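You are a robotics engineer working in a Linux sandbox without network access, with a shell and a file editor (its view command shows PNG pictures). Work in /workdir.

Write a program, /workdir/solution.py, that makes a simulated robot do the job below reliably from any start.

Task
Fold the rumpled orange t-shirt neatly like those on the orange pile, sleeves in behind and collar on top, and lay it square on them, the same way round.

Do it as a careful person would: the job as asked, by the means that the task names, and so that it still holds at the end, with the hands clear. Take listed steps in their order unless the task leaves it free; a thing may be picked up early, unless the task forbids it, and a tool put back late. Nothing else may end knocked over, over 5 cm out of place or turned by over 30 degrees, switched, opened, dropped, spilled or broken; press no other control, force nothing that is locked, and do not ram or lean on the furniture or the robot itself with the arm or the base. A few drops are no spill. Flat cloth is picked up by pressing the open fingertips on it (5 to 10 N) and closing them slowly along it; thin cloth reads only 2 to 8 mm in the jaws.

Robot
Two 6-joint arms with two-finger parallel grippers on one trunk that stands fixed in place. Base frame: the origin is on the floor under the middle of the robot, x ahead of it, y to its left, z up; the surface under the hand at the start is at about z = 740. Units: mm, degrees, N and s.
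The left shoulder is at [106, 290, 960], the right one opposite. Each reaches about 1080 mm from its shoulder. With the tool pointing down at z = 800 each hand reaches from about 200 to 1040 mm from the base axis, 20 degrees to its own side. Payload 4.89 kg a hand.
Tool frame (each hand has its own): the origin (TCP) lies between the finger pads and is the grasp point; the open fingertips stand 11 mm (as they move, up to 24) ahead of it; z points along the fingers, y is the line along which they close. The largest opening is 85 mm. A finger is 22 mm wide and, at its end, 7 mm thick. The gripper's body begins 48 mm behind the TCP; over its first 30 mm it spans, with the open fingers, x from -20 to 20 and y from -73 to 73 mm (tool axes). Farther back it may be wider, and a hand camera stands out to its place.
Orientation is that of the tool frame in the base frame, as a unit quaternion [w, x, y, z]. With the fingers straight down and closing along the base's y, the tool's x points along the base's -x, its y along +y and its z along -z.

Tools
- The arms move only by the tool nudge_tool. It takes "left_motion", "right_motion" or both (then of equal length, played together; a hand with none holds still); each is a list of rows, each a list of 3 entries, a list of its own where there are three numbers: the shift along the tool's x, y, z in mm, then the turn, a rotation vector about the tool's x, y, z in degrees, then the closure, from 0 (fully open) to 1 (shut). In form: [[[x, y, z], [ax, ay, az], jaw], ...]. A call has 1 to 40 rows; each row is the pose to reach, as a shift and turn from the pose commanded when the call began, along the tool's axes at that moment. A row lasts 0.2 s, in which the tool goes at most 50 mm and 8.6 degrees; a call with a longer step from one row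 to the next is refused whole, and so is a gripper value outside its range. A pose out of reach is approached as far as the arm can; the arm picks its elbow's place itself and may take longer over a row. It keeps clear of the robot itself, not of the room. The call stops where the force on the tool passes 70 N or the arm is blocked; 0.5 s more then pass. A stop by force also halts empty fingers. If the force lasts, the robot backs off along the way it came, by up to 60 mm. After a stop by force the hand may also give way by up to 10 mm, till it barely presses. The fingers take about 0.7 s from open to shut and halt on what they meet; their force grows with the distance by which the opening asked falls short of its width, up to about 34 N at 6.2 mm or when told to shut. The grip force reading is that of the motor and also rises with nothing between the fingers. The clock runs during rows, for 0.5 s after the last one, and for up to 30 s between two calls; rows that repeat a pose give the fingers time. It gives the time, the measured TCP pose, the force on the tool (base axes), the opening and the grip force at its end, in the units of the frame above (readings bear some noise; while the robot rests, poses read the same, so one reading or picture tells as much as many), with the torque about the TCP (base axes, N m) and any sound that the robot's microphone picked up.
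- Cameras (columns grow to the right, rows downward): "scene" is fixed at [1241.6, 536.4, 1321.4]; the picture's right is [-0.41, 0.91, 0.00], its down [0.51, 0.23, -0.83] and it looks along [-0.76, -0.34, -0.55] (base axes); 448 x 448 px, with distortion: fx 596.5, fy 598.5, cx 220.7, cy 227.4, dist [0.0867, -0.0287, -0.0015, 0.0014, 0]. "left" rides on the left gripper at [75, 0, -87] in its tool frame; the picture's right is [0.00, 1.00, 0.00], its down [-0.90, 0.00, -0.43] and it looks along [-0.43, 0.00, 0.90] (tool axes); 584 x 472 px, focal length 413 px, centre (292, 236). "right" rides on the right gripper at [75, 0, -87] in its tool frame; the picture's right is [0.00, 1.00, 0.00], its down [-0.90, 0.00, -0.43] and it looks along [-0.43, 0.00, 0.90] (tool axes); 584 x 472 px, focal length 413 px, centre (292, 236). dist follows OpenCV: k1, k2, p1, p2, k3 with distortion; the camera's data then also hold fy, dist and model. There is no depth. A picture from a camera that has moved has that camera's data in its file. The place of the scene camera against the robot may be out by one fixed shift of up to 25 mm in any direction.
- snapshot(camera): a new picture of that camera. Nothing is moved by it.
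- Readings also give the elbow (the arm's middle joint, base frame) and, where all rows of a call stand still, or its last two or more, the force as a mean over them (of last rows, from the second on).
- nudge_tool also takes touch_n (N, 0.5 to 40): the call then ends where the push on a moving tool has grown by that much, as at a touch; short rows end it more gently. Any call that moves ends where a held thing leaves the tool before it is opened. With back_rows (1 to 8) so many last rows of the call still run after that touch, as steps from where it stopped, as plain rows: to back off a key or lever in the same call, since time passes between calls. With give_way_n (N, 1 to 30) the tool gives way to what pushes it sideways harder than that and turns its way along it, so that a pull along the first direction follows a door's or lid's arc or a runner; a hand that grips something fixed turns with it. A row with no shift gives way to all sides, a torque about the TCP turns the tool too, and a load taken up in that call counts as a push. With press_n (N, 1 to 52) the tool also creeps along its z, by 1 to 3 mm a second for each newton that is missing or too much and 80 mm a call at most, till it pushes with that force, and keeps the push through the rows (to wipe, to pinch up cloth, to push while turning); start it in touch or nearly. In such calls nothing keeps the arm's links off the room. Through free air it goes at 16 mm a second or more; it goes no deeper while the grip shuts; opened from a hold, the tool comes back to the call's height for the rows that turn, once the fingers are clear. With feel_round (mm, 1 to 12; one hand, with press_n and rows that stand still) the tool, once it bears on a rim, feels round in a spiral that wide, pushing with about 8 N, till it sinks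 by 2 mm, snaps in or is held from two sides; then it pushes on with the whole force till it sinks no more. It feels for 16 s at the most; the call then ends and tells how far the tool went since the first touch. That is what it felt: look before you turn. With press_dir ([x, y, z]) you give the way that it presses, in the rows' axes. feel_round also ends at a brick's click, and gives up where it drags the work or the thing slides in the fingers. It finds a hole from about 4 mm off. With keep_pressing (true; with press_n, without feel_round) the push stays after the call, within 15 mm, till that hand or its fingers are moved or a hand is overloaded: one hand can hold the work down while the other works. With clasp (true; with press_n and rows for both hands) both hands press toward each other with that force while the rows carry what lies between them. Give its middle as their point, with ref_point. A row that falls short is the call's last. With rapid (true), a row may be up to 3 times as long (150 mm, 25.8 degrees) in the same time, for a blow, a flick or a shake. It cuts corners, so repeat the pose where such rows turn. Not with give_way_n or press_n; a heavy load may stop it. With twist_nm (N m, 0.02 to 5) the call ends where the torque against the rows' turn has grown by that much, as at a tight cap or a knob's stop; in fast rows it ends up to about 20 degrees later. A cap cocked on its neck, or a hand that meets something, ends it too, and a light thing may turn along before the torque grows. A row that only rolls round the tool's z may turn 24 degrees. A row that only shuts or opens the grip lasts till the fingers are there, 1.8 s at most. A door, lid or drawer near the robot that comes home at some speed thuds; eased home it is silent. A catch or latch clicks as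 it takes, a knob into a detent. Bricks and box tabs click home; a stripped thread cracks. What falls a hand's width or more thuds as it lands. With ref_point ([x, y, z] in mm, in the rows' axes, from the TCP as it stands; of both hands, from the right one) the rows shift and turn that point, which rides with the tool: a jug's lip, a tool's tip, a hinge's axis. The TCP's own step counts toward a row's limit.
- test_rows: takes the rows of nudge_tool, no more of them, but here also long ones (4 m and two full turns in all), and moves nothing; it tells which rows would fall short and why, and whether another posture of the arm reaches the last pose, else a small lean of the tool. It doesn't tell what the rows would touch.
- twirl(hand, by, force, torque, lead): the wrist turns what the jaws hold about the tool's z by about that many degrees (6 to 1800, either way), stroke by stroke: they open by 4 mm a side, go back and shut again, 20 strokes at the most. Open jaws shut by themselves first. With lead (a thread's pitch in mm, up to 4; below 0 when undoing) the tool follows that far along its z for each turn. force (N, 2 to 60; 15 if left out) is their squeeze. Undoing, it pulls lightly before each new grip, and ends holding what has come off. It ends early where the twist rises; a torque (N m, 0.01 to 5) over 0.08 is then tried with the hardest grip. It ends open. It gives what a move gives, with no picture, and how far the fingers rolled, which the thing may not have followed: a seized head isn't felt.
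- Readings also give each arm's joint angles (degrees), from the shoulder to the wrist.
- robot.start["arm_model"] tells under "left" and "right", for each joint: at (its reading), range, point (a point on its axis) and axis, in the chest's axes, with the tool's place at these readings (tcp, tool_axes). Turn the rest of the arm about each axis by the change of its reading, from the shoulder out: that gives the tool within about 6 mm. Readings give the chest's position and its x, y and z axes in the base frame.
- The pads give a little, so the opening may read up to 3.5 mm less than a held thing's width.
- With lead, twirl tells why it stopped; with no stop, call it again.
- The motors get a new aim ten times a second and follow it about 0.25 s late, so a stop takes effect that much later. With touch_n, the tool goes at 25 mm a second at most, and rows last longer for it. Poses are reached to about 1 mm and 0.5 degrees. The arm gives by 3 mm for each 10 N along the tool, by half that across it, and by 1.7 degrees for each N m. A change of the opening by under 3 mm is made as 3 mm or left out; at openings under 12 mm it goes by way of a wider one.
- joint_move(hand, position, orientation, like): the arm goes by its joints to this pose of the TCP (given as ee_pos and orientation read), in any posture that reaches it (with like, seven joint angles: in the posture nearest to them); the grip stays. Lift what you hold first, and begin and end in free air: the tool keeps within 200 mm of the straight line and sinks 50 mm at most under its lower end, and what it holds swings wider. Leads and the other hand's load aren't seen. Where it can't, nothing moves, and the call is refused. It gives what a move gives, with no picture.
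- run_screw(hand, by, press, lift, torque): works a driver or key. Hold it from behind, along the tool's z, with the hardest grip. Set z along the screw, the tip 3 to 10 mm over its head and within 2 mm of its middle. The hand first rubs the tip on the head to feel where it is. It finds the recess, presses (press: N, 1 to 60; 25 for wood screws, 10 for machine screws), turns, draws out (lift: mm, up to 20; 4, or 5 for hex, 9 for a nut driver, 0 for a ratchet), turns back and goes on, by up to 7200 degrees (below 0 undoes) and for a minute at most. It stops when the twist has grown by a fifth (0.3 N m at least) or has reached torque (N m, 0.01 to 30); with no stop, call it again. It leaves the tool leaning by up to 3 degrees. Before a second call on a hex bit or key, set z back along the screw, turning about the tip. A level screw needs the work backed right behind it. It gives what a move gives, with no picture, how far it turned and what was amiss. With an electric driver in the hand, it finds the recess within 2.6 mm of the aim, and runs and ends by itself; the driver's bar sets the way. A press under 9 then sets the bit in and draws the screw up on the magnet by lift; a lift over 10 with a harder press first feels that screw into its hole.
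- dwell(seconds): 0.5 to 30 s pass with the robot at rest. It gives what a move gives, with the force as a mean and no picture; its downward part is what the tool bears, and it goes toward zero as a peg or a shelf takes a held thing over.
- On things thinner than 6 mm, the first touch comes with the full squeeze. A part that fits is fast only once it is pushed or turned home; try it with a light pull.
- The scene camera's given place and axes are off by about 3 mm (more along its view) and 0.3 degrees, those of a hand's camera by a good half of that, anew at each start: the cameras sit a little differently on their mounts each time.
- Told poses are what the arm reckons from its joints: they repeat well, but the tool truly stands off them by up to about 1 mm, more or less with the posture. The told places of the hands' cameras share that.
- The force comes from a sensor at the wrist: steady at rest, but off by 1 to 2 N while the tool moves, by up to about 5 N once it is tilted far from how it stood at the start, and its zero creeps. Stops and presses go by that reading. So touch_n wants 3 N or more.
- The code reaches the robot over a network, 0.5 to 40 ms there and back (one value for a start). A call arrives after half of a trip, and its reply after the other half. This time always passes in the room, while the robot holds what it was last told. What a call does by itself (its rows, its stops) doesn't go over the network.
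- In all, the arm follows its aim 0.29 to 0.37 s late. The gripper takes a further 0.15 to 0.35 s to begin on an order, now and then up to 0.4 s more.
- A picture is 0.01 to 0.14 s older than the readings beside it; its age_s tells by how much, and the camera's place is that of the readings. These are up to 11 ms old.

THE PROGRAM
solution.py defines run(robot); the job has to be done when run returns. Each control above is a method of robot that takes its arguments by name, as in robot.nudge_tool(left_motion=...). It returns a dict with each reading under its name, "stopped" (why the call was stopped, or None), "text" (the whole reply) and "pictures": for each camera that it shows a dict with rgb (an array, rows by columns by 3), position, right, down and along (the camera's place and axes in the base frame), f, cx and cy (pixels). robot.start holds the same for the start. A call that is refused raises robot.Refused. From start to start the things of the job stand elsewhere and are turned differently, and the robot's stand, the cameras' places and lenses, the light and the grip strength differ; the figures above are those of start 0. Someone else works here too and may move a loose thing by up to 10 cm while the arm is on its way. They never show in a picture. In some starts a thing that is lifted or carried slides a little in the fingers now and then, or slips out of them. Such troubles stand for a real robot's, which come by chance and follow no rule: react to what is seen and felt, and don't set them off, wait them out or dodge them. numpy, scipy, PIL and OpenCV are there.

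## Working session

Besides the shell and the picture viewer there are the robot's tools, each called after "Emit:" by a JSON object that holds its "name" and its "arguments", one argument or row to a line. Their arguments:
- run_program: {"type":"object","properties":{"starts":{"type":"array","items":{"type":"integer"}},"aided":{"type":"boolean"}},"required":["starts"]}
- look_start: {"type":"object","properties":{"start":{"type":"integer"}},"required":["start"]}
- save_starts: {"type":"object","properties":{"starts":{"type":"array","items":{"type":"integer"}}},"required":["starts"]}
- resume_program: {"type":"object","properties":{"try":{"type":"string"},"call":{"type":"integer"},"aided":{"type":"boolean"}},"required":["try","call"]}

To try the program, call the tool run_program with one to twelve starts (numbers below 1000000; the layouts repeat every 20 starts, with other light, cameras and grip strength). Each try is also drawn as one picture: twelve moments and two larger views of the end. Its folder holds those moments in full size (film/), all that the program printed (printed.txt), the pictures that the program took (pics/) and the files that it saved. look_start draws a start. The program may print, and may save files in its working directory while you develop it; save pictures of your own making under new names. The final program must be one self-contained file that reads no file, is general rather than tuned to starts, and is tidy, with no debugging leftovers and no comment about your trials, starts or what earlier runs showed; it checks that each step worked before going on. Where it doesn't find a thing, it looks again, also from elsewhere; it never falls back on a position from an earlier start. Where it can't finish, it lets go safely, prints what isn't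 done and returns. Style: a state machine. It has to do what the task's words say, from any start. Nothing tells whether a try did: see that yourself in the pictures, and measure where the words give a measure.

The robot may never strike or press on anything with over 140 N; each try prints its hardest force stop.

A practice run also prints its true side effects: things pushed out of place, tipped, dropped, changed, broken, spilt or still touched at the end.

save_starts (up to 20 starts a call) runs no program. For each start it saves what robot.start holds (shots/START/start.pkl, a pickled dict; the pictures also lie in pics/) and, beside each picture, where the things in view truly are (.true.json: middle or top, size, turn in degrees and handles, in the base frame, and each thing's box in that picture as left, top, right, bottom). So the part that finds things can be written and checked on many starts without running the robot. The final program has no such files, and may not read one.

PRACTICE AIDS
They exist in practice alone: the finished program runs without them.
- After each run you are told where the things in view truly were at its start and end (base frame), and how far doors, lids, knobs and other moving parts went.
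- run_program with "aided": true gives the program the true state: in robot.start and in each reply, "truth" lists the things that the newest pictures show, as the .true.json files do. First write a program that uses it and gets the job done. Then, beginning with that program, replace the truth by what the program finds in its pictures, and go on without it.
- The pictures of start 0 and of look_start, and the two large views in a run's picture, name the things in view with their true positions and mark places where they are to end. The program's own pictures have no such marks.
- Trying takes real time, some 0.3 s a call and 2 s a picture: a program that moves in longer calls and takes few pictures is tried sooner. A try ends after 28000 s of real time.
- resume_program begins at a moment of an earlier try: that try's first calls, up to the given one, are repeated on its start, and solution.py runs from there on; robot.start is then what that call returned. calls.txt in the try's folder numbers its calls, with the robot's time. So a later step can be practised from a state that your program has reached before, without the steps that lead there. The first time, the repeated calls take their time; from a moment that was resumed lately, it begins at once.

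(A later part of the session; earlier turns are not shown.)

```bash
cat /workdir/src/b_arms.py
```

```text
# ---------------------------------------------------------------------------------------------- the arms' shape
# A hand's state is (x, y, z, yaw, tilt, lean, opening): the place of the fingertips, the turn about the vertical,
# the least tilt of the fingers away from the arm's foot, their lean to the side, and the gap between them.
# The right arm is reckoned as a mirrored left one.

STATE = {"x": 0, "y": 1, "z": 2, "yaw": 3, "tilt": 4, "lean": 5, "opening": 6}
FINGERS_DOWN = Rotation.from_euler("y", 180, degrees=True)
FOOT = np.array([60.0, 420.0, 960.0])
UPPER_ARM, FOREARM, WRIST_SIDE, WRIST_DROP = 425.0, 392.0, 134.0, 100.0
TIP = 24.0
HAND = 242.0 + TIP
STRETCHED = 805.0
WIDE_OPEN = 85.0
LINK_RADII = np.array([88.0, 95, 38, 43, 43, 45, 25, 25])
LEANS = {"left": np.array([(tilt, lean) for tilt in range(0, 71, 10) for lean in (0, -10, -20, -30)]),
         "right": np.array([(0, lean) for lean in (0, 10, 20, 30)])}
LEAN_PAIRS = np.indices([len(LEANS[hand]) for hand in HANDS]).reshape(2, -1)
LEAN_OPTIONS = np.hstack([LEANS[hand][picks] for hand, picks in zip(HANDS, LEAN_PAIRS)]).astype(float)


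def fingers_short(opening):
    """How much less far open fingertips stand out than shut ones."""
    return 57 - np.sqrt(57 ** 2 - max(opening / 2 - 6, 0) ** 2)


def posture(hand, tips):
    """For fingertip places: the bearing of the arm, the tilt needed to get there, and the reach to spare."""
    x, y, height = np.moveaxis(np.asarray(tips, float) * [1, SIDE[hand], 1] - FOOT, -1, 0)
    across = np.maximum(np.hypot(x, y), 150)
    heading = SIDE[hand] * (np.arctan2(y, x) + np.arcsin(WRIST_SIDE / across))
    out = np.sqrt(across ** 2 - WRIST_SIDE ** 2)
    span, wrist = np.hypot(out, height), np.hypot(WRIST_DROP, HAND)
    bend = np.arccos(np.clip((span ** 2 + wrist ** 2 - STRETCHED ** 2) / (2 * span * wrist), -1, 1))
    tilt = np.maximum(0, np.arctan2(height, out) - bend + np.arctan2(HAND, WRIST_DROP))
    return np.degrees(heading), np.degrees(tilt), STRETCHED + wrist - span


def wrist_of(tips, pointing):
    """The two corners of the left wrist, the normal of the arm's plane, and how far the arm is stretched."""
    lower = tips - HAND * pointing
    x, y, _ = np.moveaxis(lower - FOOT, -1, 0)
    angle = np.arctan2(y, x) + np.arcsin(np.minimum(1, WRIST_SIDE / np.hypot(x, y)))
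    normal = np.stack([-np.sin(angle), np.cos(angle), 0 * angle], -1)
    upper = lower - WRIST_DROP * unit(np.cross(pointing, normal))
    return lower, upper, normal, np.linalg.norm(upper + WRIST_SIDE * normal - FOOT, axis=-1)


def tool_poses(hand, states):
    """Tool positions and rotations for hand states, tilted outward as far as the reach demands."""
    mirror = np.array([1, SIDE[hand], 1])
    heading, least, _ = posture(hand, states[:, :3])
    forward = np.column_stack([toward(heading), 0 * heading])
    hinge = np.cross(forward, UP)
    leaning = states[:, 5:6] * forward
    tilts = np.where(least > 0, np.maximum(least, states[:, 4]), states[:, 4])[:, None] + np.arange(0, 40, 4.0)
    turns = tilts[..., None] * hinge[:, None] + leaning[:, None]
    pointing = Rotation.from_rotvec(turns.reshape(-1, 3), degrees=True).apply(-UP).reshape(turns.shape)
    spans = np.minimum.accumulate(wrist_of((states[:, :3] * mirror)[:, None], pointing * mirror)[3], axis=1)
    tilt = np.array([np.interp(-max(STRETCHED + 0.5, s[-1] + 0.01), -s, t) for s, t in zip(spans, tilts)])
    rotations = (Rotation.from_rotvec(tilt[:, None] * hinge + leaning, degrees=True)
                 * Rotation.from_rotvec(states[:, 3:4] * UP, degrees=True) * FINGERS_DOWN)
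    return states[:, :3] - TIP * rotations.apply(UP), rotations


def links(hand, states):
    """The axes of the arm's links, hand and camera for hand states, and how far the arm is stretched."""
    mirror = np.array([1, SIDE[hand], 1])
    tool, rotations = tool_poses(hand, states)
    tool, x, z = tool * mirror, rotations.apply([1, 0, 0]) * mirror, rotations.apply(UP) * mirror
    lower, upper, normal, span = wrist_of(tool + TIP * z, z)
    forward = np.cross(normal, UP)
    rise = np.arctan2(upper[:, 2] - FOOT[2], dot(upper - FOOT, forward))
    rise += np.arccos(np.clip((span ** 2 + UPPER_ARM ** 2 - FOREARM ** 2) / (2 * UPPER_ARM * span), -1, 1))
    elbow = FOOT + UPPER_ARM * (np.cos(rise)[:, None] * forward + np.sin(rise)[:, None] * UP)
    camera = tool + 75 * x - 87 * z
    axes = [(FOOT - 138 * normal, elbow - 138 * normal), (elbow - 147 * normal, elbow - 27 * normal),
            (elbow - 7 * normal, upper + 127 * normal), (upper + 137 * normal, upper),
            (upper + (upper - lower) / 5, lower), (lower - 20 * z, lower + 170 * z),
            (tool - 50 * z, tool + 10 * z), (camera, camera - 25 * z)]
    return np.array(axes).transpose(2, 0, 1, 3) * mirror, span


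def clearance(left, right):
    """The least gap between the two arms' links."""
    points = left[:, :, :1] + np.linspace(0, 1, 7)[:, None] * (left[:, :, 1:] - left[:, :, :1])
    start = right[:, None, None, :, 0]
    along = right[:, None, None, :, 1] - start
    offset = points[:, :, :, None] - start
    share = np.clip(dot(offset, along) / dot(along, along), 0, 1)
    distance = np.linalg.norm(offset - share[..., None] * along, axis=-1).min(2)
    return (distance - LINK_RADII[:, None] - LINK_RADII).min((1, 2))


def try_leans(states):
    """For one state of each hand and every pair of leans: the gap between the arms and any overstretch."""
    axes, spans = [], []
    for hand, picks in zip(HANDS, LEAN_PAIRS):
        leaning = np.tile(states[hand], (len(LEANS[hand]), 1))
        leaning[:, 4:6] = LEANS[hand]
        link_axes, span = links(hand, leaning)
        axes.append(link_axes[picks])
        spans.append(span[picks])
    return clearance(*axes), np.maximum(0, np.maximum(*spans) - STRETCHED - 2)


def keep_apart(paths):
    """Fills in how the wrists lean along a path of both hands, so that the arms clear each other."""
    steps = np.maximum(*[np.linalg.norm(np.diff(path[:, :3], axis=0), axis=1) for path in paths.values()])
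    travel = np.r_[0, np.cumsum(steps + 1e-3)]
    stops = np.unique(np.r_[np.searchsorted(travel, np.arange(0, travel[-1], 40)), len(travel) - 1])
    for path in paths.values():
        path[:, 4:6] = path[0, 4:6] * np.maximum(0, 1 - travel / min(travel[-1], 200))[:, None]
    if clearance(*[links(hand, paths[hand][stops])[0] for hand in HANDS]).min() > 16:
        return
    first = np.r_[paths["left"][0, 4:6], paths["right"][0, 4:6]]
    change = 3 * ((LEAN_OPTIONS[:, None] - LEAN_OPTIONS) ** 2).sum(-1)
    cost = 3 * ((LEAN_OPTIONS - first) ** 2).sum(1)
    came_from = []
    for stop in stops[1:]:
        gap, overstretch = try_leans({hand: paths[hand][stop] for hand in HANDS})
        upright = 0.3 if paths["left"][stop, 2] > TABLE_Z + 120 else 5
        came_from.append((cost[:, None] + change).argmin(0))
        cost = (cost[:, None] + change).min(0) + upright * (LEAN_OPTIONS ** 2).sum(1)
        cost += 100 * np.maximum(0, 20 - gap) ** 2 + 1e4 * overstretch
    picks = [cost.argmin()]
    for choices in came_from[:0:-1]:
        picks.insert(0, choices[picks[0]])
    leans = np.vstack([first, LEAN_OPTIONS[picks]])
    for column in range(4):
        paths[HANDS[column // 2]][:, 4 + column % 2] = np.interp(travel, travel[stops], leans[:, column])


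def to(xy=None, z=None, **more):
    """A waypoint: the parts of a hand's state that are to change."""
    if xy is not None:
        more.update(x=xy[0], y=xy[1])
    if z is not None:
        more.update(z=z)
    return more


# ---------------------------------------------------------------------------------------------- moving

class Arms:
    """Moves the hands along waypoints, and pinches, holds and lets go of cloth."""

    ROW_TIME = 0.2
    PINCH_FORCE = 7
    EMPTY = 0.8
    DRAW_UP = 70

    def __init__(self, robot):
        self.robot = robot
        self.readings = dict(robot.start)
        self.holding = set()
        self.state = {hand: np.r_[np.zeros(6), min(self.width(hand), WIDE_OPEN)] for hand in HANDS}
        self.aim = {}
        for hand in HANDS:
            self.take_bearings(hand)

    def width(self, hand):
        return self.readings[hand + "_width"]

    def force(self, hand):
        return np.array(self.readings[hand + "_ft_force"], float)

    def xy(self, hand):
        return self.state[hand][:2].copy()

    def take_bearings(self, hand):
        """Sets the hand's state to its measured pose."""
        position = np.array(self.readings[hand + "_ee_pos"], float)
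        rotation = Rotation.from_quat(np.roll(self.readings[hand + "_orientation"], -1))
        state = np.r_[position + TIP * rotation.apply(UP), 0, self.state[hand][4:]]
        turn = (FINGERS_DOWN * tool_poses(hand, state[None])[1][0].inv() * rotation * FINGERS_DOWN).apply([1, 0, 0])
        heading = posture(hand, state[:3])[0]
        state[3] = heading + wrap(bearing(turn) - heading)
        self.state[hand], self.aim[hand] = state, (position, rotation)

    def play(self, rows, **options):
        """Sends rows of hand states. Raises Trouble if they are stopped, fall short or lose the cloth."""
        for first in range(0, len(next(iter(rows.values()))), 40):
            call, ends = dict(options), {}
            for hand, states in rows.items():
                states = states[first:first + 40]
                positions, rotations = tool_poses(hand, states)
                position, rotation = self.aim[hand]
                shifts = rotation.inv().apply(positions - position)
                turns = (rotation.inv() * rotations).as_rotvec(degrees=True)
                jaws = np.clip(1 - states[:, 6] / WIDE_OPEN, 0, 1)
                call[hand + "_motion"] = [list(row) for row in zip(shifts.tolist(), turns.tolist(), jaws.tolist())]
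                ends[hand] = states[-1].copy(), (positions[-1], rotations[-1])
                strides = self.strides(np.vstack([position, positions]), Rotation.concatenate([rotation, rotations]))
                if strides.max() > 49:
                    call["rapid"] = True
            try:
                reply = self.robot.nudge_tool(**call)
            except self.robot.Refused as refusal:
                raise Trouble(f"a move was refused: {refusal}")
            self.readings.update(reply)
            miss = 0
            for hand in rows:
                self.state[hand], self.aim[hand] = ends[hand]
                off = np.linalg.norm(reply[hand + "_ee_pos"] - self.aim[hand][0])
                if reply["stopped"] or "press_n" in options or off > 12 or any("out of reach" in key for key in reply):
                    self.take_bearings(hand)
                miss = max(miss, off)
            if any(self.width(hand) < self.EMPTY for hand in self.holding):
                raise Trouble("the shirt slipped from a hand")
            if reply["stopped"] or miss > 45:
                reason = reply["stopped"] or "a move fell short"
                raise Parted(reason) if "left the tool" in reason else Trouble(reason)

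    @staticmethod
    def strides(positions, rotations):
        """Length of each step between poses, a turn counting as the shift that takes as long."""
        turns = np.degrees((rotations[:-1].inv() * rotations[1:]).magnitude())
        return np.maximum(np.linalg.norm(np.diff(positions, axis=0), axis=1), 5.9 * turns)

    def go(self, ways, speed=650, push=1800, settle=0, **options):
        """Takes each hand through its waypoints, all in step, speeding up and slowing down evenly."""
        paths = {}
        for hand, waypoints in ways.items():
            knots = [self.state[hand]]
            for waypoint in waypoints:
                knots.append(knots[-1].copy())
                knots[-1][[STATE[name] for name in waypoint]] = list(waypoint.values())
                heading = posture(hand, knots[-1][:3])[0]
                knots[-1][3] = np.clip(knots[-1][3], heading - 160, heading + 160)
            at = np.linspace(0, len(waypoints), 121)
            paths[hand] = np.column_stack([np.interp(at, range(len(knots)), part) for part in np.transpose(knots)])
        if len(paths) == 2:
            keep_apart(paths)
        travel = np.r_[0, np.cumsum(np.max([self.strides(*tool_poses(*item)) for item in paths.items()], 0) + 1e-4)]
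        length = travel[-1]
        speed = min(speed, np.sqrt(length * push))
        ramp = speed / push
        duration = length / speed + ramp
        t = np.linspace(0, duration, int(np.ceil(duration / self.ROW_TIME)) + 1)[1:]
        done = np.select([t < ramp, t > duration - ramp], [push * t ** 2 / 2, length - push * (duration - t) ** 2 / 2],
                         speed * (t - ramp / 2))
        done = np.r_[done, [length] * settle]
        self.play({hand: np.column_stack([np.interp(done, travel, part) for part in path.T])
                   for hand, path in paths.items()}, **options)

    def travel(self, goals):
        """Takes empty hands to their goals, rising clear of the table first."""
        ways = {hand: [to(z=max(self.state[hand][2], TABLE_Z + 170)), goal] for hand, goal in goals.items()}
        try:
            self.go(ways, settle=1)
        except Parted:  # what the open fingers rested on counts as held
            self.go(ways, settle=1)

    def aside(self, hand, work):
        """A goal that keeps a hand out of the way of the other one's work."""
        y = max(450, SIDE[hand] * work[1] + 450)
        return to((420, SIDE[hand] * y), TABLE_Z + 360, yaw=0, opening=WIDE_OPEN)

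    def photograph(self, spots, height=520):
        """Pictures from above the spots (by hand), or from as near to there as the hands can point down."""
        goals = {}
        for hand, (x, y) in spots.items():
            x, z = max(x, 380), TABLE_Z + height
            while posture(hand, [x, y, z])[1] > 0:
                if z > TABLE_Z + 390:
                    z -= 20
                else:
                    x, y = x - 10, y + 25 * np.sign(SIDE[hand] * FOOT[1] - y)
            goals[hand] = to((x, y), z, yaw=0, opening=WIDE_OPEN)
        if len(goals) == 1 and not self.holding:
            idle, = set(HANDS) - set(goals)
            goals[idle] = self.aside(idle, (x, y))
        self.travel(goals)
        return [self.robot.snapshot(camera=hand)["pictures"][hand] for hand in spots]

    @staticmethod
    def pinch_yaw(hand, spot, ridge, turn, opening):
        """The yaw that raises a ridge nearest to the one wanted with level fingertips, and leaves room to turn."""
        heading, tilt, _ = posture(hand, [*spot, TABLE_Z])
        room = np.degrees(np.arcsin(min(1, 2 / (opening * np.sin(np.radians(tilt)) + 1e-6))))
        off = np.clip(wrap(ridge - heading, 180), -room, room)
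        return heading - turn / 2 + wrap(off + turn / 2, 180)

    def pinch(self, spots, ridge, opening, turn=0, z=TABLE_Z, full=None):
        """Pinches up a ridge of cloth at each hand's (spot, inward direction).

        Tries again, wider and farther in, on a miss or where the jaws read less than `full`, that of all the layers.
        """
        for attempt in range(3):
            gap = opening + 6 * attempt
            todo = {hand: spot + 8 * attempt * inward
                    for hand, (spot, inward) in spots.items() if hand not in self.holding}
            goals = {hand: to(spot, z + 60, yaw=self.pinch_yaw(hand, spot, ridge, turn, gap), opening=gap)
                     for hand, spot in todo.items()}
            if attempt:
                self.go({hand: [to(opening=gap), to(z=z + 40), goal] for hand, goal in goals.items()})
            else:
                work = next(iter(todo.values()))
                self.travel({**{hand: self.aside(hand, work) for hand in HANDS if hand not in self.holding}, **goals})
            self.go({hand: [to(z=z + 3 - fingers_short(gap))] for hand in todo}, speed=200, push=1200)
            gaps = gap * np.r_[1, np.linspace(1, 0, 9), 0, 0, 0]
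            rows = {hand: np.tile(self.state[hand], (len(gaps), 1)) for hand in todo}
            for states in rows.values():
                states[:, 6] = gaps
                states[1::2, :2] += 1.5 * toward(states[0, 3])  # a slight rub keeps the fingers from sticking
            self.play(rows, press_n=self.PINCH_FORCE)
            if any(self.width(hand) > 5 for hand in todo):  # cloth may be trapped under the tips, not between them
                self.go({hand: [to(z=z + 20)] for hand in todo}, settle=2)
            wanted = full if full and not attempt else {}
            self.holding |= {hand for hand in todo if self.width(hand) >= wanted.get(hand, self.EMPTY)}
            if self.holding >= set(spots):
                return
        raise Trouble("the fingers caught no cloth")

    def iron(self, anchor, way, z):
        """Opens the right hand on the cloth, sloping so that one finger pins it while the other glides along `way`."""
        slope = 9
        off = bearing(way) - posture("right", [*anchor, z])[0]
        tilt, lean = slope * toward(off)
        stroke = [to(anchor + gap / 2 * way, z + gap / 2 * np.sin(np.radians(slope)) - fingers_short(gap), opening=gap)
                  for gap in (16, 34, 52, 70, WIDE_OPEN)]
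        above = to(z=z + 70, yaw=wrap(bearing(way) + 90, 180), tilt=tilt, lean=lean)
        self.go({"right": [{**stroke[0], **above}]})
        self.go({"right": stroke[:1]}, speed=100, push=600)
        self.go({"right": stroke[:1]}, settle=5, press_n=9)
        self.go({"right": stroke}, speed=16, push=200, settle=2, press_n=9)
        self.go({"right": [to(z=z + 50), to(z=z + 70, tilt=0, lean=0)]})

    def release(self, away=(0, 0), hands=HANDS):
        """Opens the hands that hold cloth and draws them up out of it."""
        rows = {hand: np.tile(self.state[hand], (5, 1)) for hand in self.holding & set(hands)}
        self.holding -= set(rows)
        for states in rows.values():
            states[:, 6] = 40
            states[1:, 2] += self.DRAW_UP * np.array([0.1, 0.35, 0.7, 1])
            states[1:, :2] += np.outer([0.35, 0.7, 0.9, 1], away)
        if rows:
            self.play(rows)


class Bar:
    """Both hands carrying one line of the shirt. Its poses are (middle, bearing from right to left hand, z)."""

    def __init__(self, arms, stretch=0):
        self.arms = arms
        line = arms.xy("left") - arms.xy("right")
        self.length = np.linalg.norm(line) + stretch
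        self.yaw = {hand: arms.state[hand][3] for hand in HANDS}
        self.start = (arms.xy("left") + arms.xy("right")) / 2, bearing(line), min(arms.state[h][2] for h in HANDS)

    def move(self, poses, speed, push=1200, settle=0):
        ways = {hand: [] for hand in HANDS}
        for middle, angle, z in poses:
            turn = wrap(angle - self.start[1])
            for hand in HANDS:
                end = middle + SIDE[hand] * self.length / 2 * toward(angle)
                ways[hand].append(to(end, z, yaw=self.yaw[hand] + turn))
        self.arms.go(ways, speed, push, settle)

    def lift(self, pose, upright=0.25, **pace):
        """Rises to a pose, straight up for the first share of the way."""
        middle, angle, z = self.start
        shift, turn, rise = pose[0] - middle, wrap(pose[1] - angle), pose[2] - z
        shares = np.linspace(0, 1, 7)[1:]
        steps = zip(np.maximum(0, (shares - upright) / (1 - upright)), np.minimum(1, 1.3 * shares))
        self.move([(middle + across * shift, angle + across * turn, z + up * rise) for across, up in steps], **pace)

    def pull_taut(self, pose, longest):
        """Draws the hands apart in short steps till the cloth between them pulls."""
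        def tension():
            return (self.arms.force("right") - self.arms.force("left"))[:2] @ toward(pose[1]) / 2

        slack = tension()
        while self.length < longest and tension() - slack < 1.2:
            self.length += 24
            self.move([pose], speed=450)
        self.length -= 10
```

```bash
cat /workdir/src/c_vision.py
```

```text
# ---------------------------------------------------------------------------------------------- vision

def outline(*lines, step=10):
    """Points along polylines that have the cloth on their right, with the outward normal at each."""
    points, normals = [], []
    for line in lines:
        for a, b in zip(np.array(line[:-1], float), np.array(line[1:], float)):
            n = max(1, round(np.linalg.norm(b - a) / step))
            points += [a + (b - a) * (i + 0.5) / n for i in range(n)]
            normals += [toward(bearing(b - a) + 90)] * n
    return np.array(points), np.array(normals)


def both_sides(line):
    return line, [(u, -v) for u, v in reversed(line)]


# The shirt's own coordinates: u runs from the hem to the collar, v to the left of the middle line, face up.
HALF_WIDTH = 237
FOLD_U = 328
PRINT_U = 505
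SHOULDER = [(622, 190), (660, 96), (680, 74), (664, 36), (660, 0)]
SPREAD = outline([(10, HALF_WIDTH), (400, HALF_WIDTH), (392, 295), (525, 345), (612, 200), (650, 110)])
FLAT = outline(*both_sides([(0, 0), (0, HALF_WIDTH), (380, HALF_WIDTH)]), *both_sides(SHOULDER))
HALVED = outline(*both_sides([(FOLD_U - 10, 0), (FOLD_U - 10, 200)]), *both_sides(SHOULDER), step=7)
# A folded shirt, about its middle.
PILE_HALF = np.array([186.0, 143.0])
PILE_SIDE = [(-183, 0), (-181, 122), (-170, 135), (133, 141), (145, 126), (152, 88), (169, 72), (156, 35), (155, 0)]
PILE = outline(*both_sides(PILE_SIDE))
CORNERS = np.array([(-1, -1), (-1, 1), (1, 1), (1, -1)])

FINGER = np.array([(0, 0.8), (0.17, 0.59), (0.27, 0.59), (0.29, 0.76), (0.21, 1), (0, 1)])


def project(picture, xy, z):
    d = np.concatenate([xy, np.full(xy.shape[:-1] + (1,), z)], -1).astype("f4") - np.float32(picture["position"])
    depth = np.maximum(d @ np.float32(picture["along"]), 1)
    return [np.float32(picture[centre] + picture["f"] * (d @ np.float32(picture[axis])) / depth)
            for centre, axis in (("cx", "right"), ("cy", "down"))]


def unhidden(picture, pile=None):
    """Mask of the pixels that show neither the fingers nor the pile."""
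    rows, columns = picture["rgb"].shape[:2]
    mask = np.zeros((rows, columns), "u1")
    mask[2:-2, 2:-2] = 1
    for shape in (FINGER, [1, 0] + FINGER * [-1, 1]):
        cv2.fillPoly(mask, [np.int32(shape * [columns, rows])], 0)
    if pile is not None:
        corners = pile(CORNERS * (PILE_HALF + [12, 14]) + [4, -3])
        box = np.vstack([np.column_stack(project(picture, corners, z)) for z in (TABLE_Z, PILE_Z)])
        cv2.fillConvexPoly(mask, cv2.convexHull(np.int32(box.clip(-20000, 20000))), 0)
    return mask


def blur(image, sigma):
    return cv2.GaussianBlur(np.float32(image), (0, 0), sigma)


def relief(pictures, xy, levels):
    """The height of the cloth at a grid of spots: the level at which its grain looks the same in all the pictures."""
    views = [(picture, np.log(blur(picture["rgb"].mean(2), 0.8) + 5), unhidden(picture)) for picture in pictures]
    likeness = []
    for z in levels:
        grains = []
        for picture, grey, shown in views:
            u, v = project(picture, xy, z)
            grain = cv2.remap(grey, u, v, cv2.INTER_LINEAR, borderMode=cv2.BORDER_REPLICATE)
            grain -= blur(grain, 2)
            grains.append(cv2.remap(shown, u, v, cv2.INTER_NEAREST) * grain / np.sqrt(blur(grain ** 2, 1.5) + 1e-6))
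        likeness.append(blur(np.sum(grains, 0) ** 2 - np.square(grains).sum(0), 4))
    return levels[np.argmax(likeness, 0)]


class Chart:
    """The table from straight above at height z, pieced together from the most upright view of each spot."""

    CELL = 2.0
    ORIGIN = np.array([240.0, -1400.0])
    GRID = ORIGIN + CELL * np.stack(np.indices((520, 1300)), -1)
    ORANGE = 0.42

    def __init__(self, pictures, z=TABLE_Z + 6, pile=None):
        shape = self.GRID.shape[:2]
        slant = np.full(shape, np.inf)
        bare = np.zeros(shape, bool)
        self.wood = np.zeros(shape, bool)
        self.redness = np.zeros(shape, "f4")
        for picture in pictures:
            u, v = project(picture, self.GRID, z)
            eye = np.asarray(picture["position"])
            lean = np.linalg.norm(self.GRID - eye[:2], axis=-1) / (eye[2] - z)
            shown = (cv2.remap(unhidden(picture, pile), u, v, cv2.INTER_NEAREST) > 0) & (lean < 1.3)
            colours = cv2.remap(blur(picture["rgb"], 0.8), u, v, cv2.INTER_LINEAR)
            red, green, blue = np.moveaxis(np.log(colours + 4), -1, 0)
            plain = shown & (red - green < self.ORANGE)
            woodiness = red - blue + 0.15 * green
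            wood_level = np.percentile(woodiness[plain], 75) if plain.any() else 0
            bare |= plain & (green > np.log(55))
            better = shown & (lean < slant)
            slant[better] = lean[better]
            self.redness[better] = (red - green)[better]
            self.wood[better] = woodiness[better] > wood_level - 0.19
        self.seen = np.isfinite(slant)
        self.cloth = self.patches(self.redness > self.ORANGE)
        self.footprint = self.patches(self.cloth & ~bare)
        self.field = blur(np.where(self.cloth, 1, -1) * self.seen, 1)

    @classmethod
    def patches(cls, mask, least_area=2500):
        labels, _ = ndimage.label(ndimage.binary_fill_holes(ndimage.binary_opening(mask)))
        return (labels > 0) & (np.bincount(labels.ravel())[labels] * cls.CELL ** 2 > least_area)

    def sample(self, layer, points):
        cells = (np.asarray(points) - self.ORIGIN) / self.CELL
        return ndimage.map_coordinates(np.float32(layer), np.moveaxis(cells, -1, 0), order=1)

    def shirt(self, layer):
        """The largest patch of a layer, as points; empty if there is none."""
        labels, count = ndimage.label(layer)
        return self.GRID[labels == (np.bincount(labels.ravel())[1:].argmax() + 1 if count else -1)]

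    def table_edges(self, inside):
        """Near, left and right edges of the wooden top round a point on it, or as far as it was seen."""
        def run(strip, seen, start, step):
            wood = (strip & seen).sum(1) > 0.6 * np.maximum(seen.sum(1), 20)
            while 0 <= start + step < len(wood) and wood[start + step]:
                start += step
            return start

        top = self.wood | self.cloth
        row, column = np.int32((inside - self.ORIGIN) / self.CELL)
        band = slice(max(0, column - 150), column + 150)
        near = run(top[:, band], self.seen[:, band], row, -1)
        band = slice(near + 20, near + 220)
        left, right = (run(top[band].T, self.seen[band].T, column, step) for step in (1, -1))
        return self.ORIGIN[[0, 1, 1]] + self.CELL * np.array([near, left, right])

    def to_edge(self, points, directions, reach):
        """How far along each direction the cloth's edge lies; NaN where none is seen within reach."""
        steps = np.arange(-reach, reach + 1.0)
        field = self.sample(self.field, points[:, None] + steps[:, None] * directions[:, None])
        edge = (field[:, 4:-5] > 0) & (field[:, 5:-4] <= 0) & (field[:, 9:] < -0.5)
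        offsets = steps[4:-5] + 0.5
        return np.where(edge.any(1), offsets[np.where(edge, np.abs(offsets), np.inf).argmin(1)], np.nan)

    def search(self, shape, mirrors=(1,), keep=4):
        """The few poses at which an outline runs best between cloth and table."""
        cell = 8.0
        field = cv2.resize(self.field, None, fx=self.CELL / cell, fy=self.CELL / cell, interpolation=cv2.INTER_AREA)
        origin = self.ORIGIN + (cell - self.CELL) / 2
        points, normals = shape
        middle = (points.min(0) + points.max(0)) / 2
        size = int(np.linalg.norm(points - middle, axis=1).max() / cell) + 6
        found = []
        for mirror in mirrors:
            for heading in range(-180, 180, 5):
                turn = Frame.at((0, 0), heading, mirror)
                kernel = np.zeros((2 * size + 1, 2 * size + 1), "f4")
                for out in (-26, -12, 12, 26):
                    cells = np.rint(turn(points - middle + out * normals) / cell).astype(int) + size
                    np.add.at(kernel, tuple(cells.T), -np.sign(out))
                score = cv2.filter2D(field, -1, kernel, borderType=cv2.BORDER_CONSTANT)
                best = np.array(np.unravel_index(score.argmax(), score.shape))
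                found.append((score.max(), turn.shifted(origin + cell * best - turn(middle))))
        chosen = []
        for _, frame in sorted(found, key=lambda f: -f[0]):
            if all(frame.mirror != c.mirror or abs(wrap(frame.heading - c.heading)) > 25 for c in chosen):
                chosen.append(frame)
        return chosen[:keep]

    def refine(self, shape, frame, stiffness):
        """Bends a pose onto the cloth's edges. Returns it with the share of the outline that then fits."""
        points, normals = shape
        middle = points.mean(0)
        for reach in (50, 40, 30, 22, 16, 16, 16):
            out = unit(normals @ frame.axes)
            offset = self.to_edge(frame(points), out, reach + 5)
            weight = np.nan_to_num(1 / np.sqrt(1 + (4 * offset / reach) ** 2))
            (u, v), (nu, nv) = (points - middle).T, normals.T
            rows = np.column_stack([nu, nv, u * nv - v * nu, u * nu, v * nv, u * nv + v * nu]) * weight[:, None]
            metric = frame.axes @ frame.axes.T
            strain = np.array([metric[0, 0] - 1, metric[1, 1] - 1, metric[0, 1]]) / 2
            damping = np.diag([0.1, 0.1, 10, stiffness, stiffness, stiffness])
            wanted = np.r_[np.nan_to_num(offset) * weight, 0, 0, 0, -stiffness * strain]
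            du, dv, turn, su, sv, shear = np.linalg.lstsq(np.vstack([rows, damping]), wanted, rcond=None)[0]
            axes = np.array([[1 + su, shear + turn], [shear - turn, 1 + sv]]) @ frame.axes
            frame = Frame(frame(middle + [du, dv]) - middle @ axes, axes)
        offset = self.to_edge(frame(points), unit(normals @ frame.axes), 20)
        return frame, float(np.nan_to_num(1 / (1 + (offset / 9) ** 4)).mean())

    def fit(self, shape, stiffness, mirrors=(1,)):
        fits = [self.refine(shape, frame, stiffness) for frame in self.search(shape, mirrors)]
        return max(fits, key=lambda fit: fit[1])

    def lettering(self, frame, expected, within):
        """The chest print near an expected spot: how much of it shows (mm²), and its middle in the frame."""
        half = np.array([30, 100])
        spots = expected + np.stack(np.mgrid[[slice(-r, r + 1, self.CELL) for r in half + within]], -1)
        inside = self.sample(ndimage.binary_erosion(self.cloth, iterations=4), frame(spots)) > 0.9
        redness = self.sample(self.redness, frame(spots))
        ink = inside & (redness < (np.median(redness[inside]) if inside.any() else 0) - 0.14)
        density = cv2.blur(np.float32(ink), (81, 21), borderType=cv2.BORDER_CONSTANT)
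        peak = spots[np.unravel_index(density.argmax(), density.shape)]
        letters = spots[ink & (np.abs(spots - peak) < half).all(-1)]
        if not len(letters):
            return 0, expected
        middle = letters[:, 0].mean(), np.percentile(letters[:, 1], [2, 98]).mean()
        return len(letters) * self.CELL ** 2, np.array(middle)

    def tips(self, nearest):
        """Spots just inside the tips of the shirt's footprint beyond x = `nearest`, with their inward directions.

        Narrow tips on the robot's side come first: they are the likeliest to be a free corner within reach.
        """
        body = self.shirt(self.footprint & (self.GRID[..., 0] > nearest))
        if not len(body):
            return []
        found = []
        for tip in cv2.convexHull(np.float32(body))[:, 0]:
            inward = unit(body.mean(0) - tip)
            depth, distance = (body - tip) @ inward, np.linalg.norm(body - tip, axis=1)
            end = (distance < 32) & (depth < depth[distance < 32].min() + 20)
            if self.sample(self.seen, tip + 16 * toward(np.arange(0, 360, 30))).min() > 0.5:
                found.append(((distance < 50).sum() - 120 * inward[0], body[end].mean(0), inward))
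        chosen = []
        for _, spot, inward in sorted(found, key=lambda f: f[0]):
            if all(np.linalg.norm(spot - other) > 60 for other, _ in chosen):
                chosen.append((spot, inward))
        return chosen

    def diagonal(self):
        """A rough pose of the shirt, taking a corner between two long edges for the hem's; None if it has none."""
        body = self.shirt(self.cloth)
        for contour in cv2.findContours(np.uint8(self.cloth), cv2.RETR_EXTERNAL, cv2.CHAIN_APPROX_NONE)[0]:
            corners = self.ORIGIN + self.CELL * cv2.approxPolyDP(contour, 30 / self.CELL, True)[:, 0, ::-1]
            edges = np.array([np.roll(corners, step, 0) - corners for step in (1, -1)])
            lengths = np.linalg.norm(edges, axis=-1)
            shorter = lengths.min(0) * (dot(*edges) > -0.25 * lengths.prod(0))
            if shorter.max() > 300:
                hem = corners[shorter.argmax()]
                along = bearing(body[np.linalg.norm(body - hem, axis=1).argmax()] - hem)
                mirror = np.sign(wrap(bearing(body.mean(0) - hem) - along))
                pose = Frame.at((0, 0), along + 35 * mirror, mirror)
                return pose.shifted(hem - pose((0, HALF_WIDTH)))
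        return None

    def far_end(self, start):
        """The spot just inside the shirt's end that lies farthest from `start`; None if that end isn't in view."""
        body = self.shirt(self.cloth)
        if not len(body):
            return None
        tip = body[np.linalg.norm(body - start, axis=1).argmax()]
        if self.sample(self.seen, [tip + 12 * unit(tip - start)])[0] < 0.5:
            return None
        return body[np.linalg.norm(body - tip, axis=1) < 32].mean(0)

    def corner(self, near, outward):
        """The spot just inside the cloth's corner that points `outward` near a place; None if no cloth is there."""
        body = self.GRID[self.cloth]
        body = body[np.linalg.norm(body - near, axis=1) < 110]
        if not len(body):
            return None
        tip = body[(body @ outward).argmax()]
        return body[np.linalg.norm(body - tip, axis=1) < 32].mean(0)

    def inside(self, start, middle, margin):
        """The first spot from `start` toward `middle` that lies a margin inside the cloth; None if none is near."""
        way = start + np.arange(0, 90, 2.0)[:, None] * unit(middle - start)
        deep = self.sample(ndimage.distance_transform_edt(self.cloth, self.CELL), way) > margin
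        return way[deep.argmax()] if deep.any() else None
```

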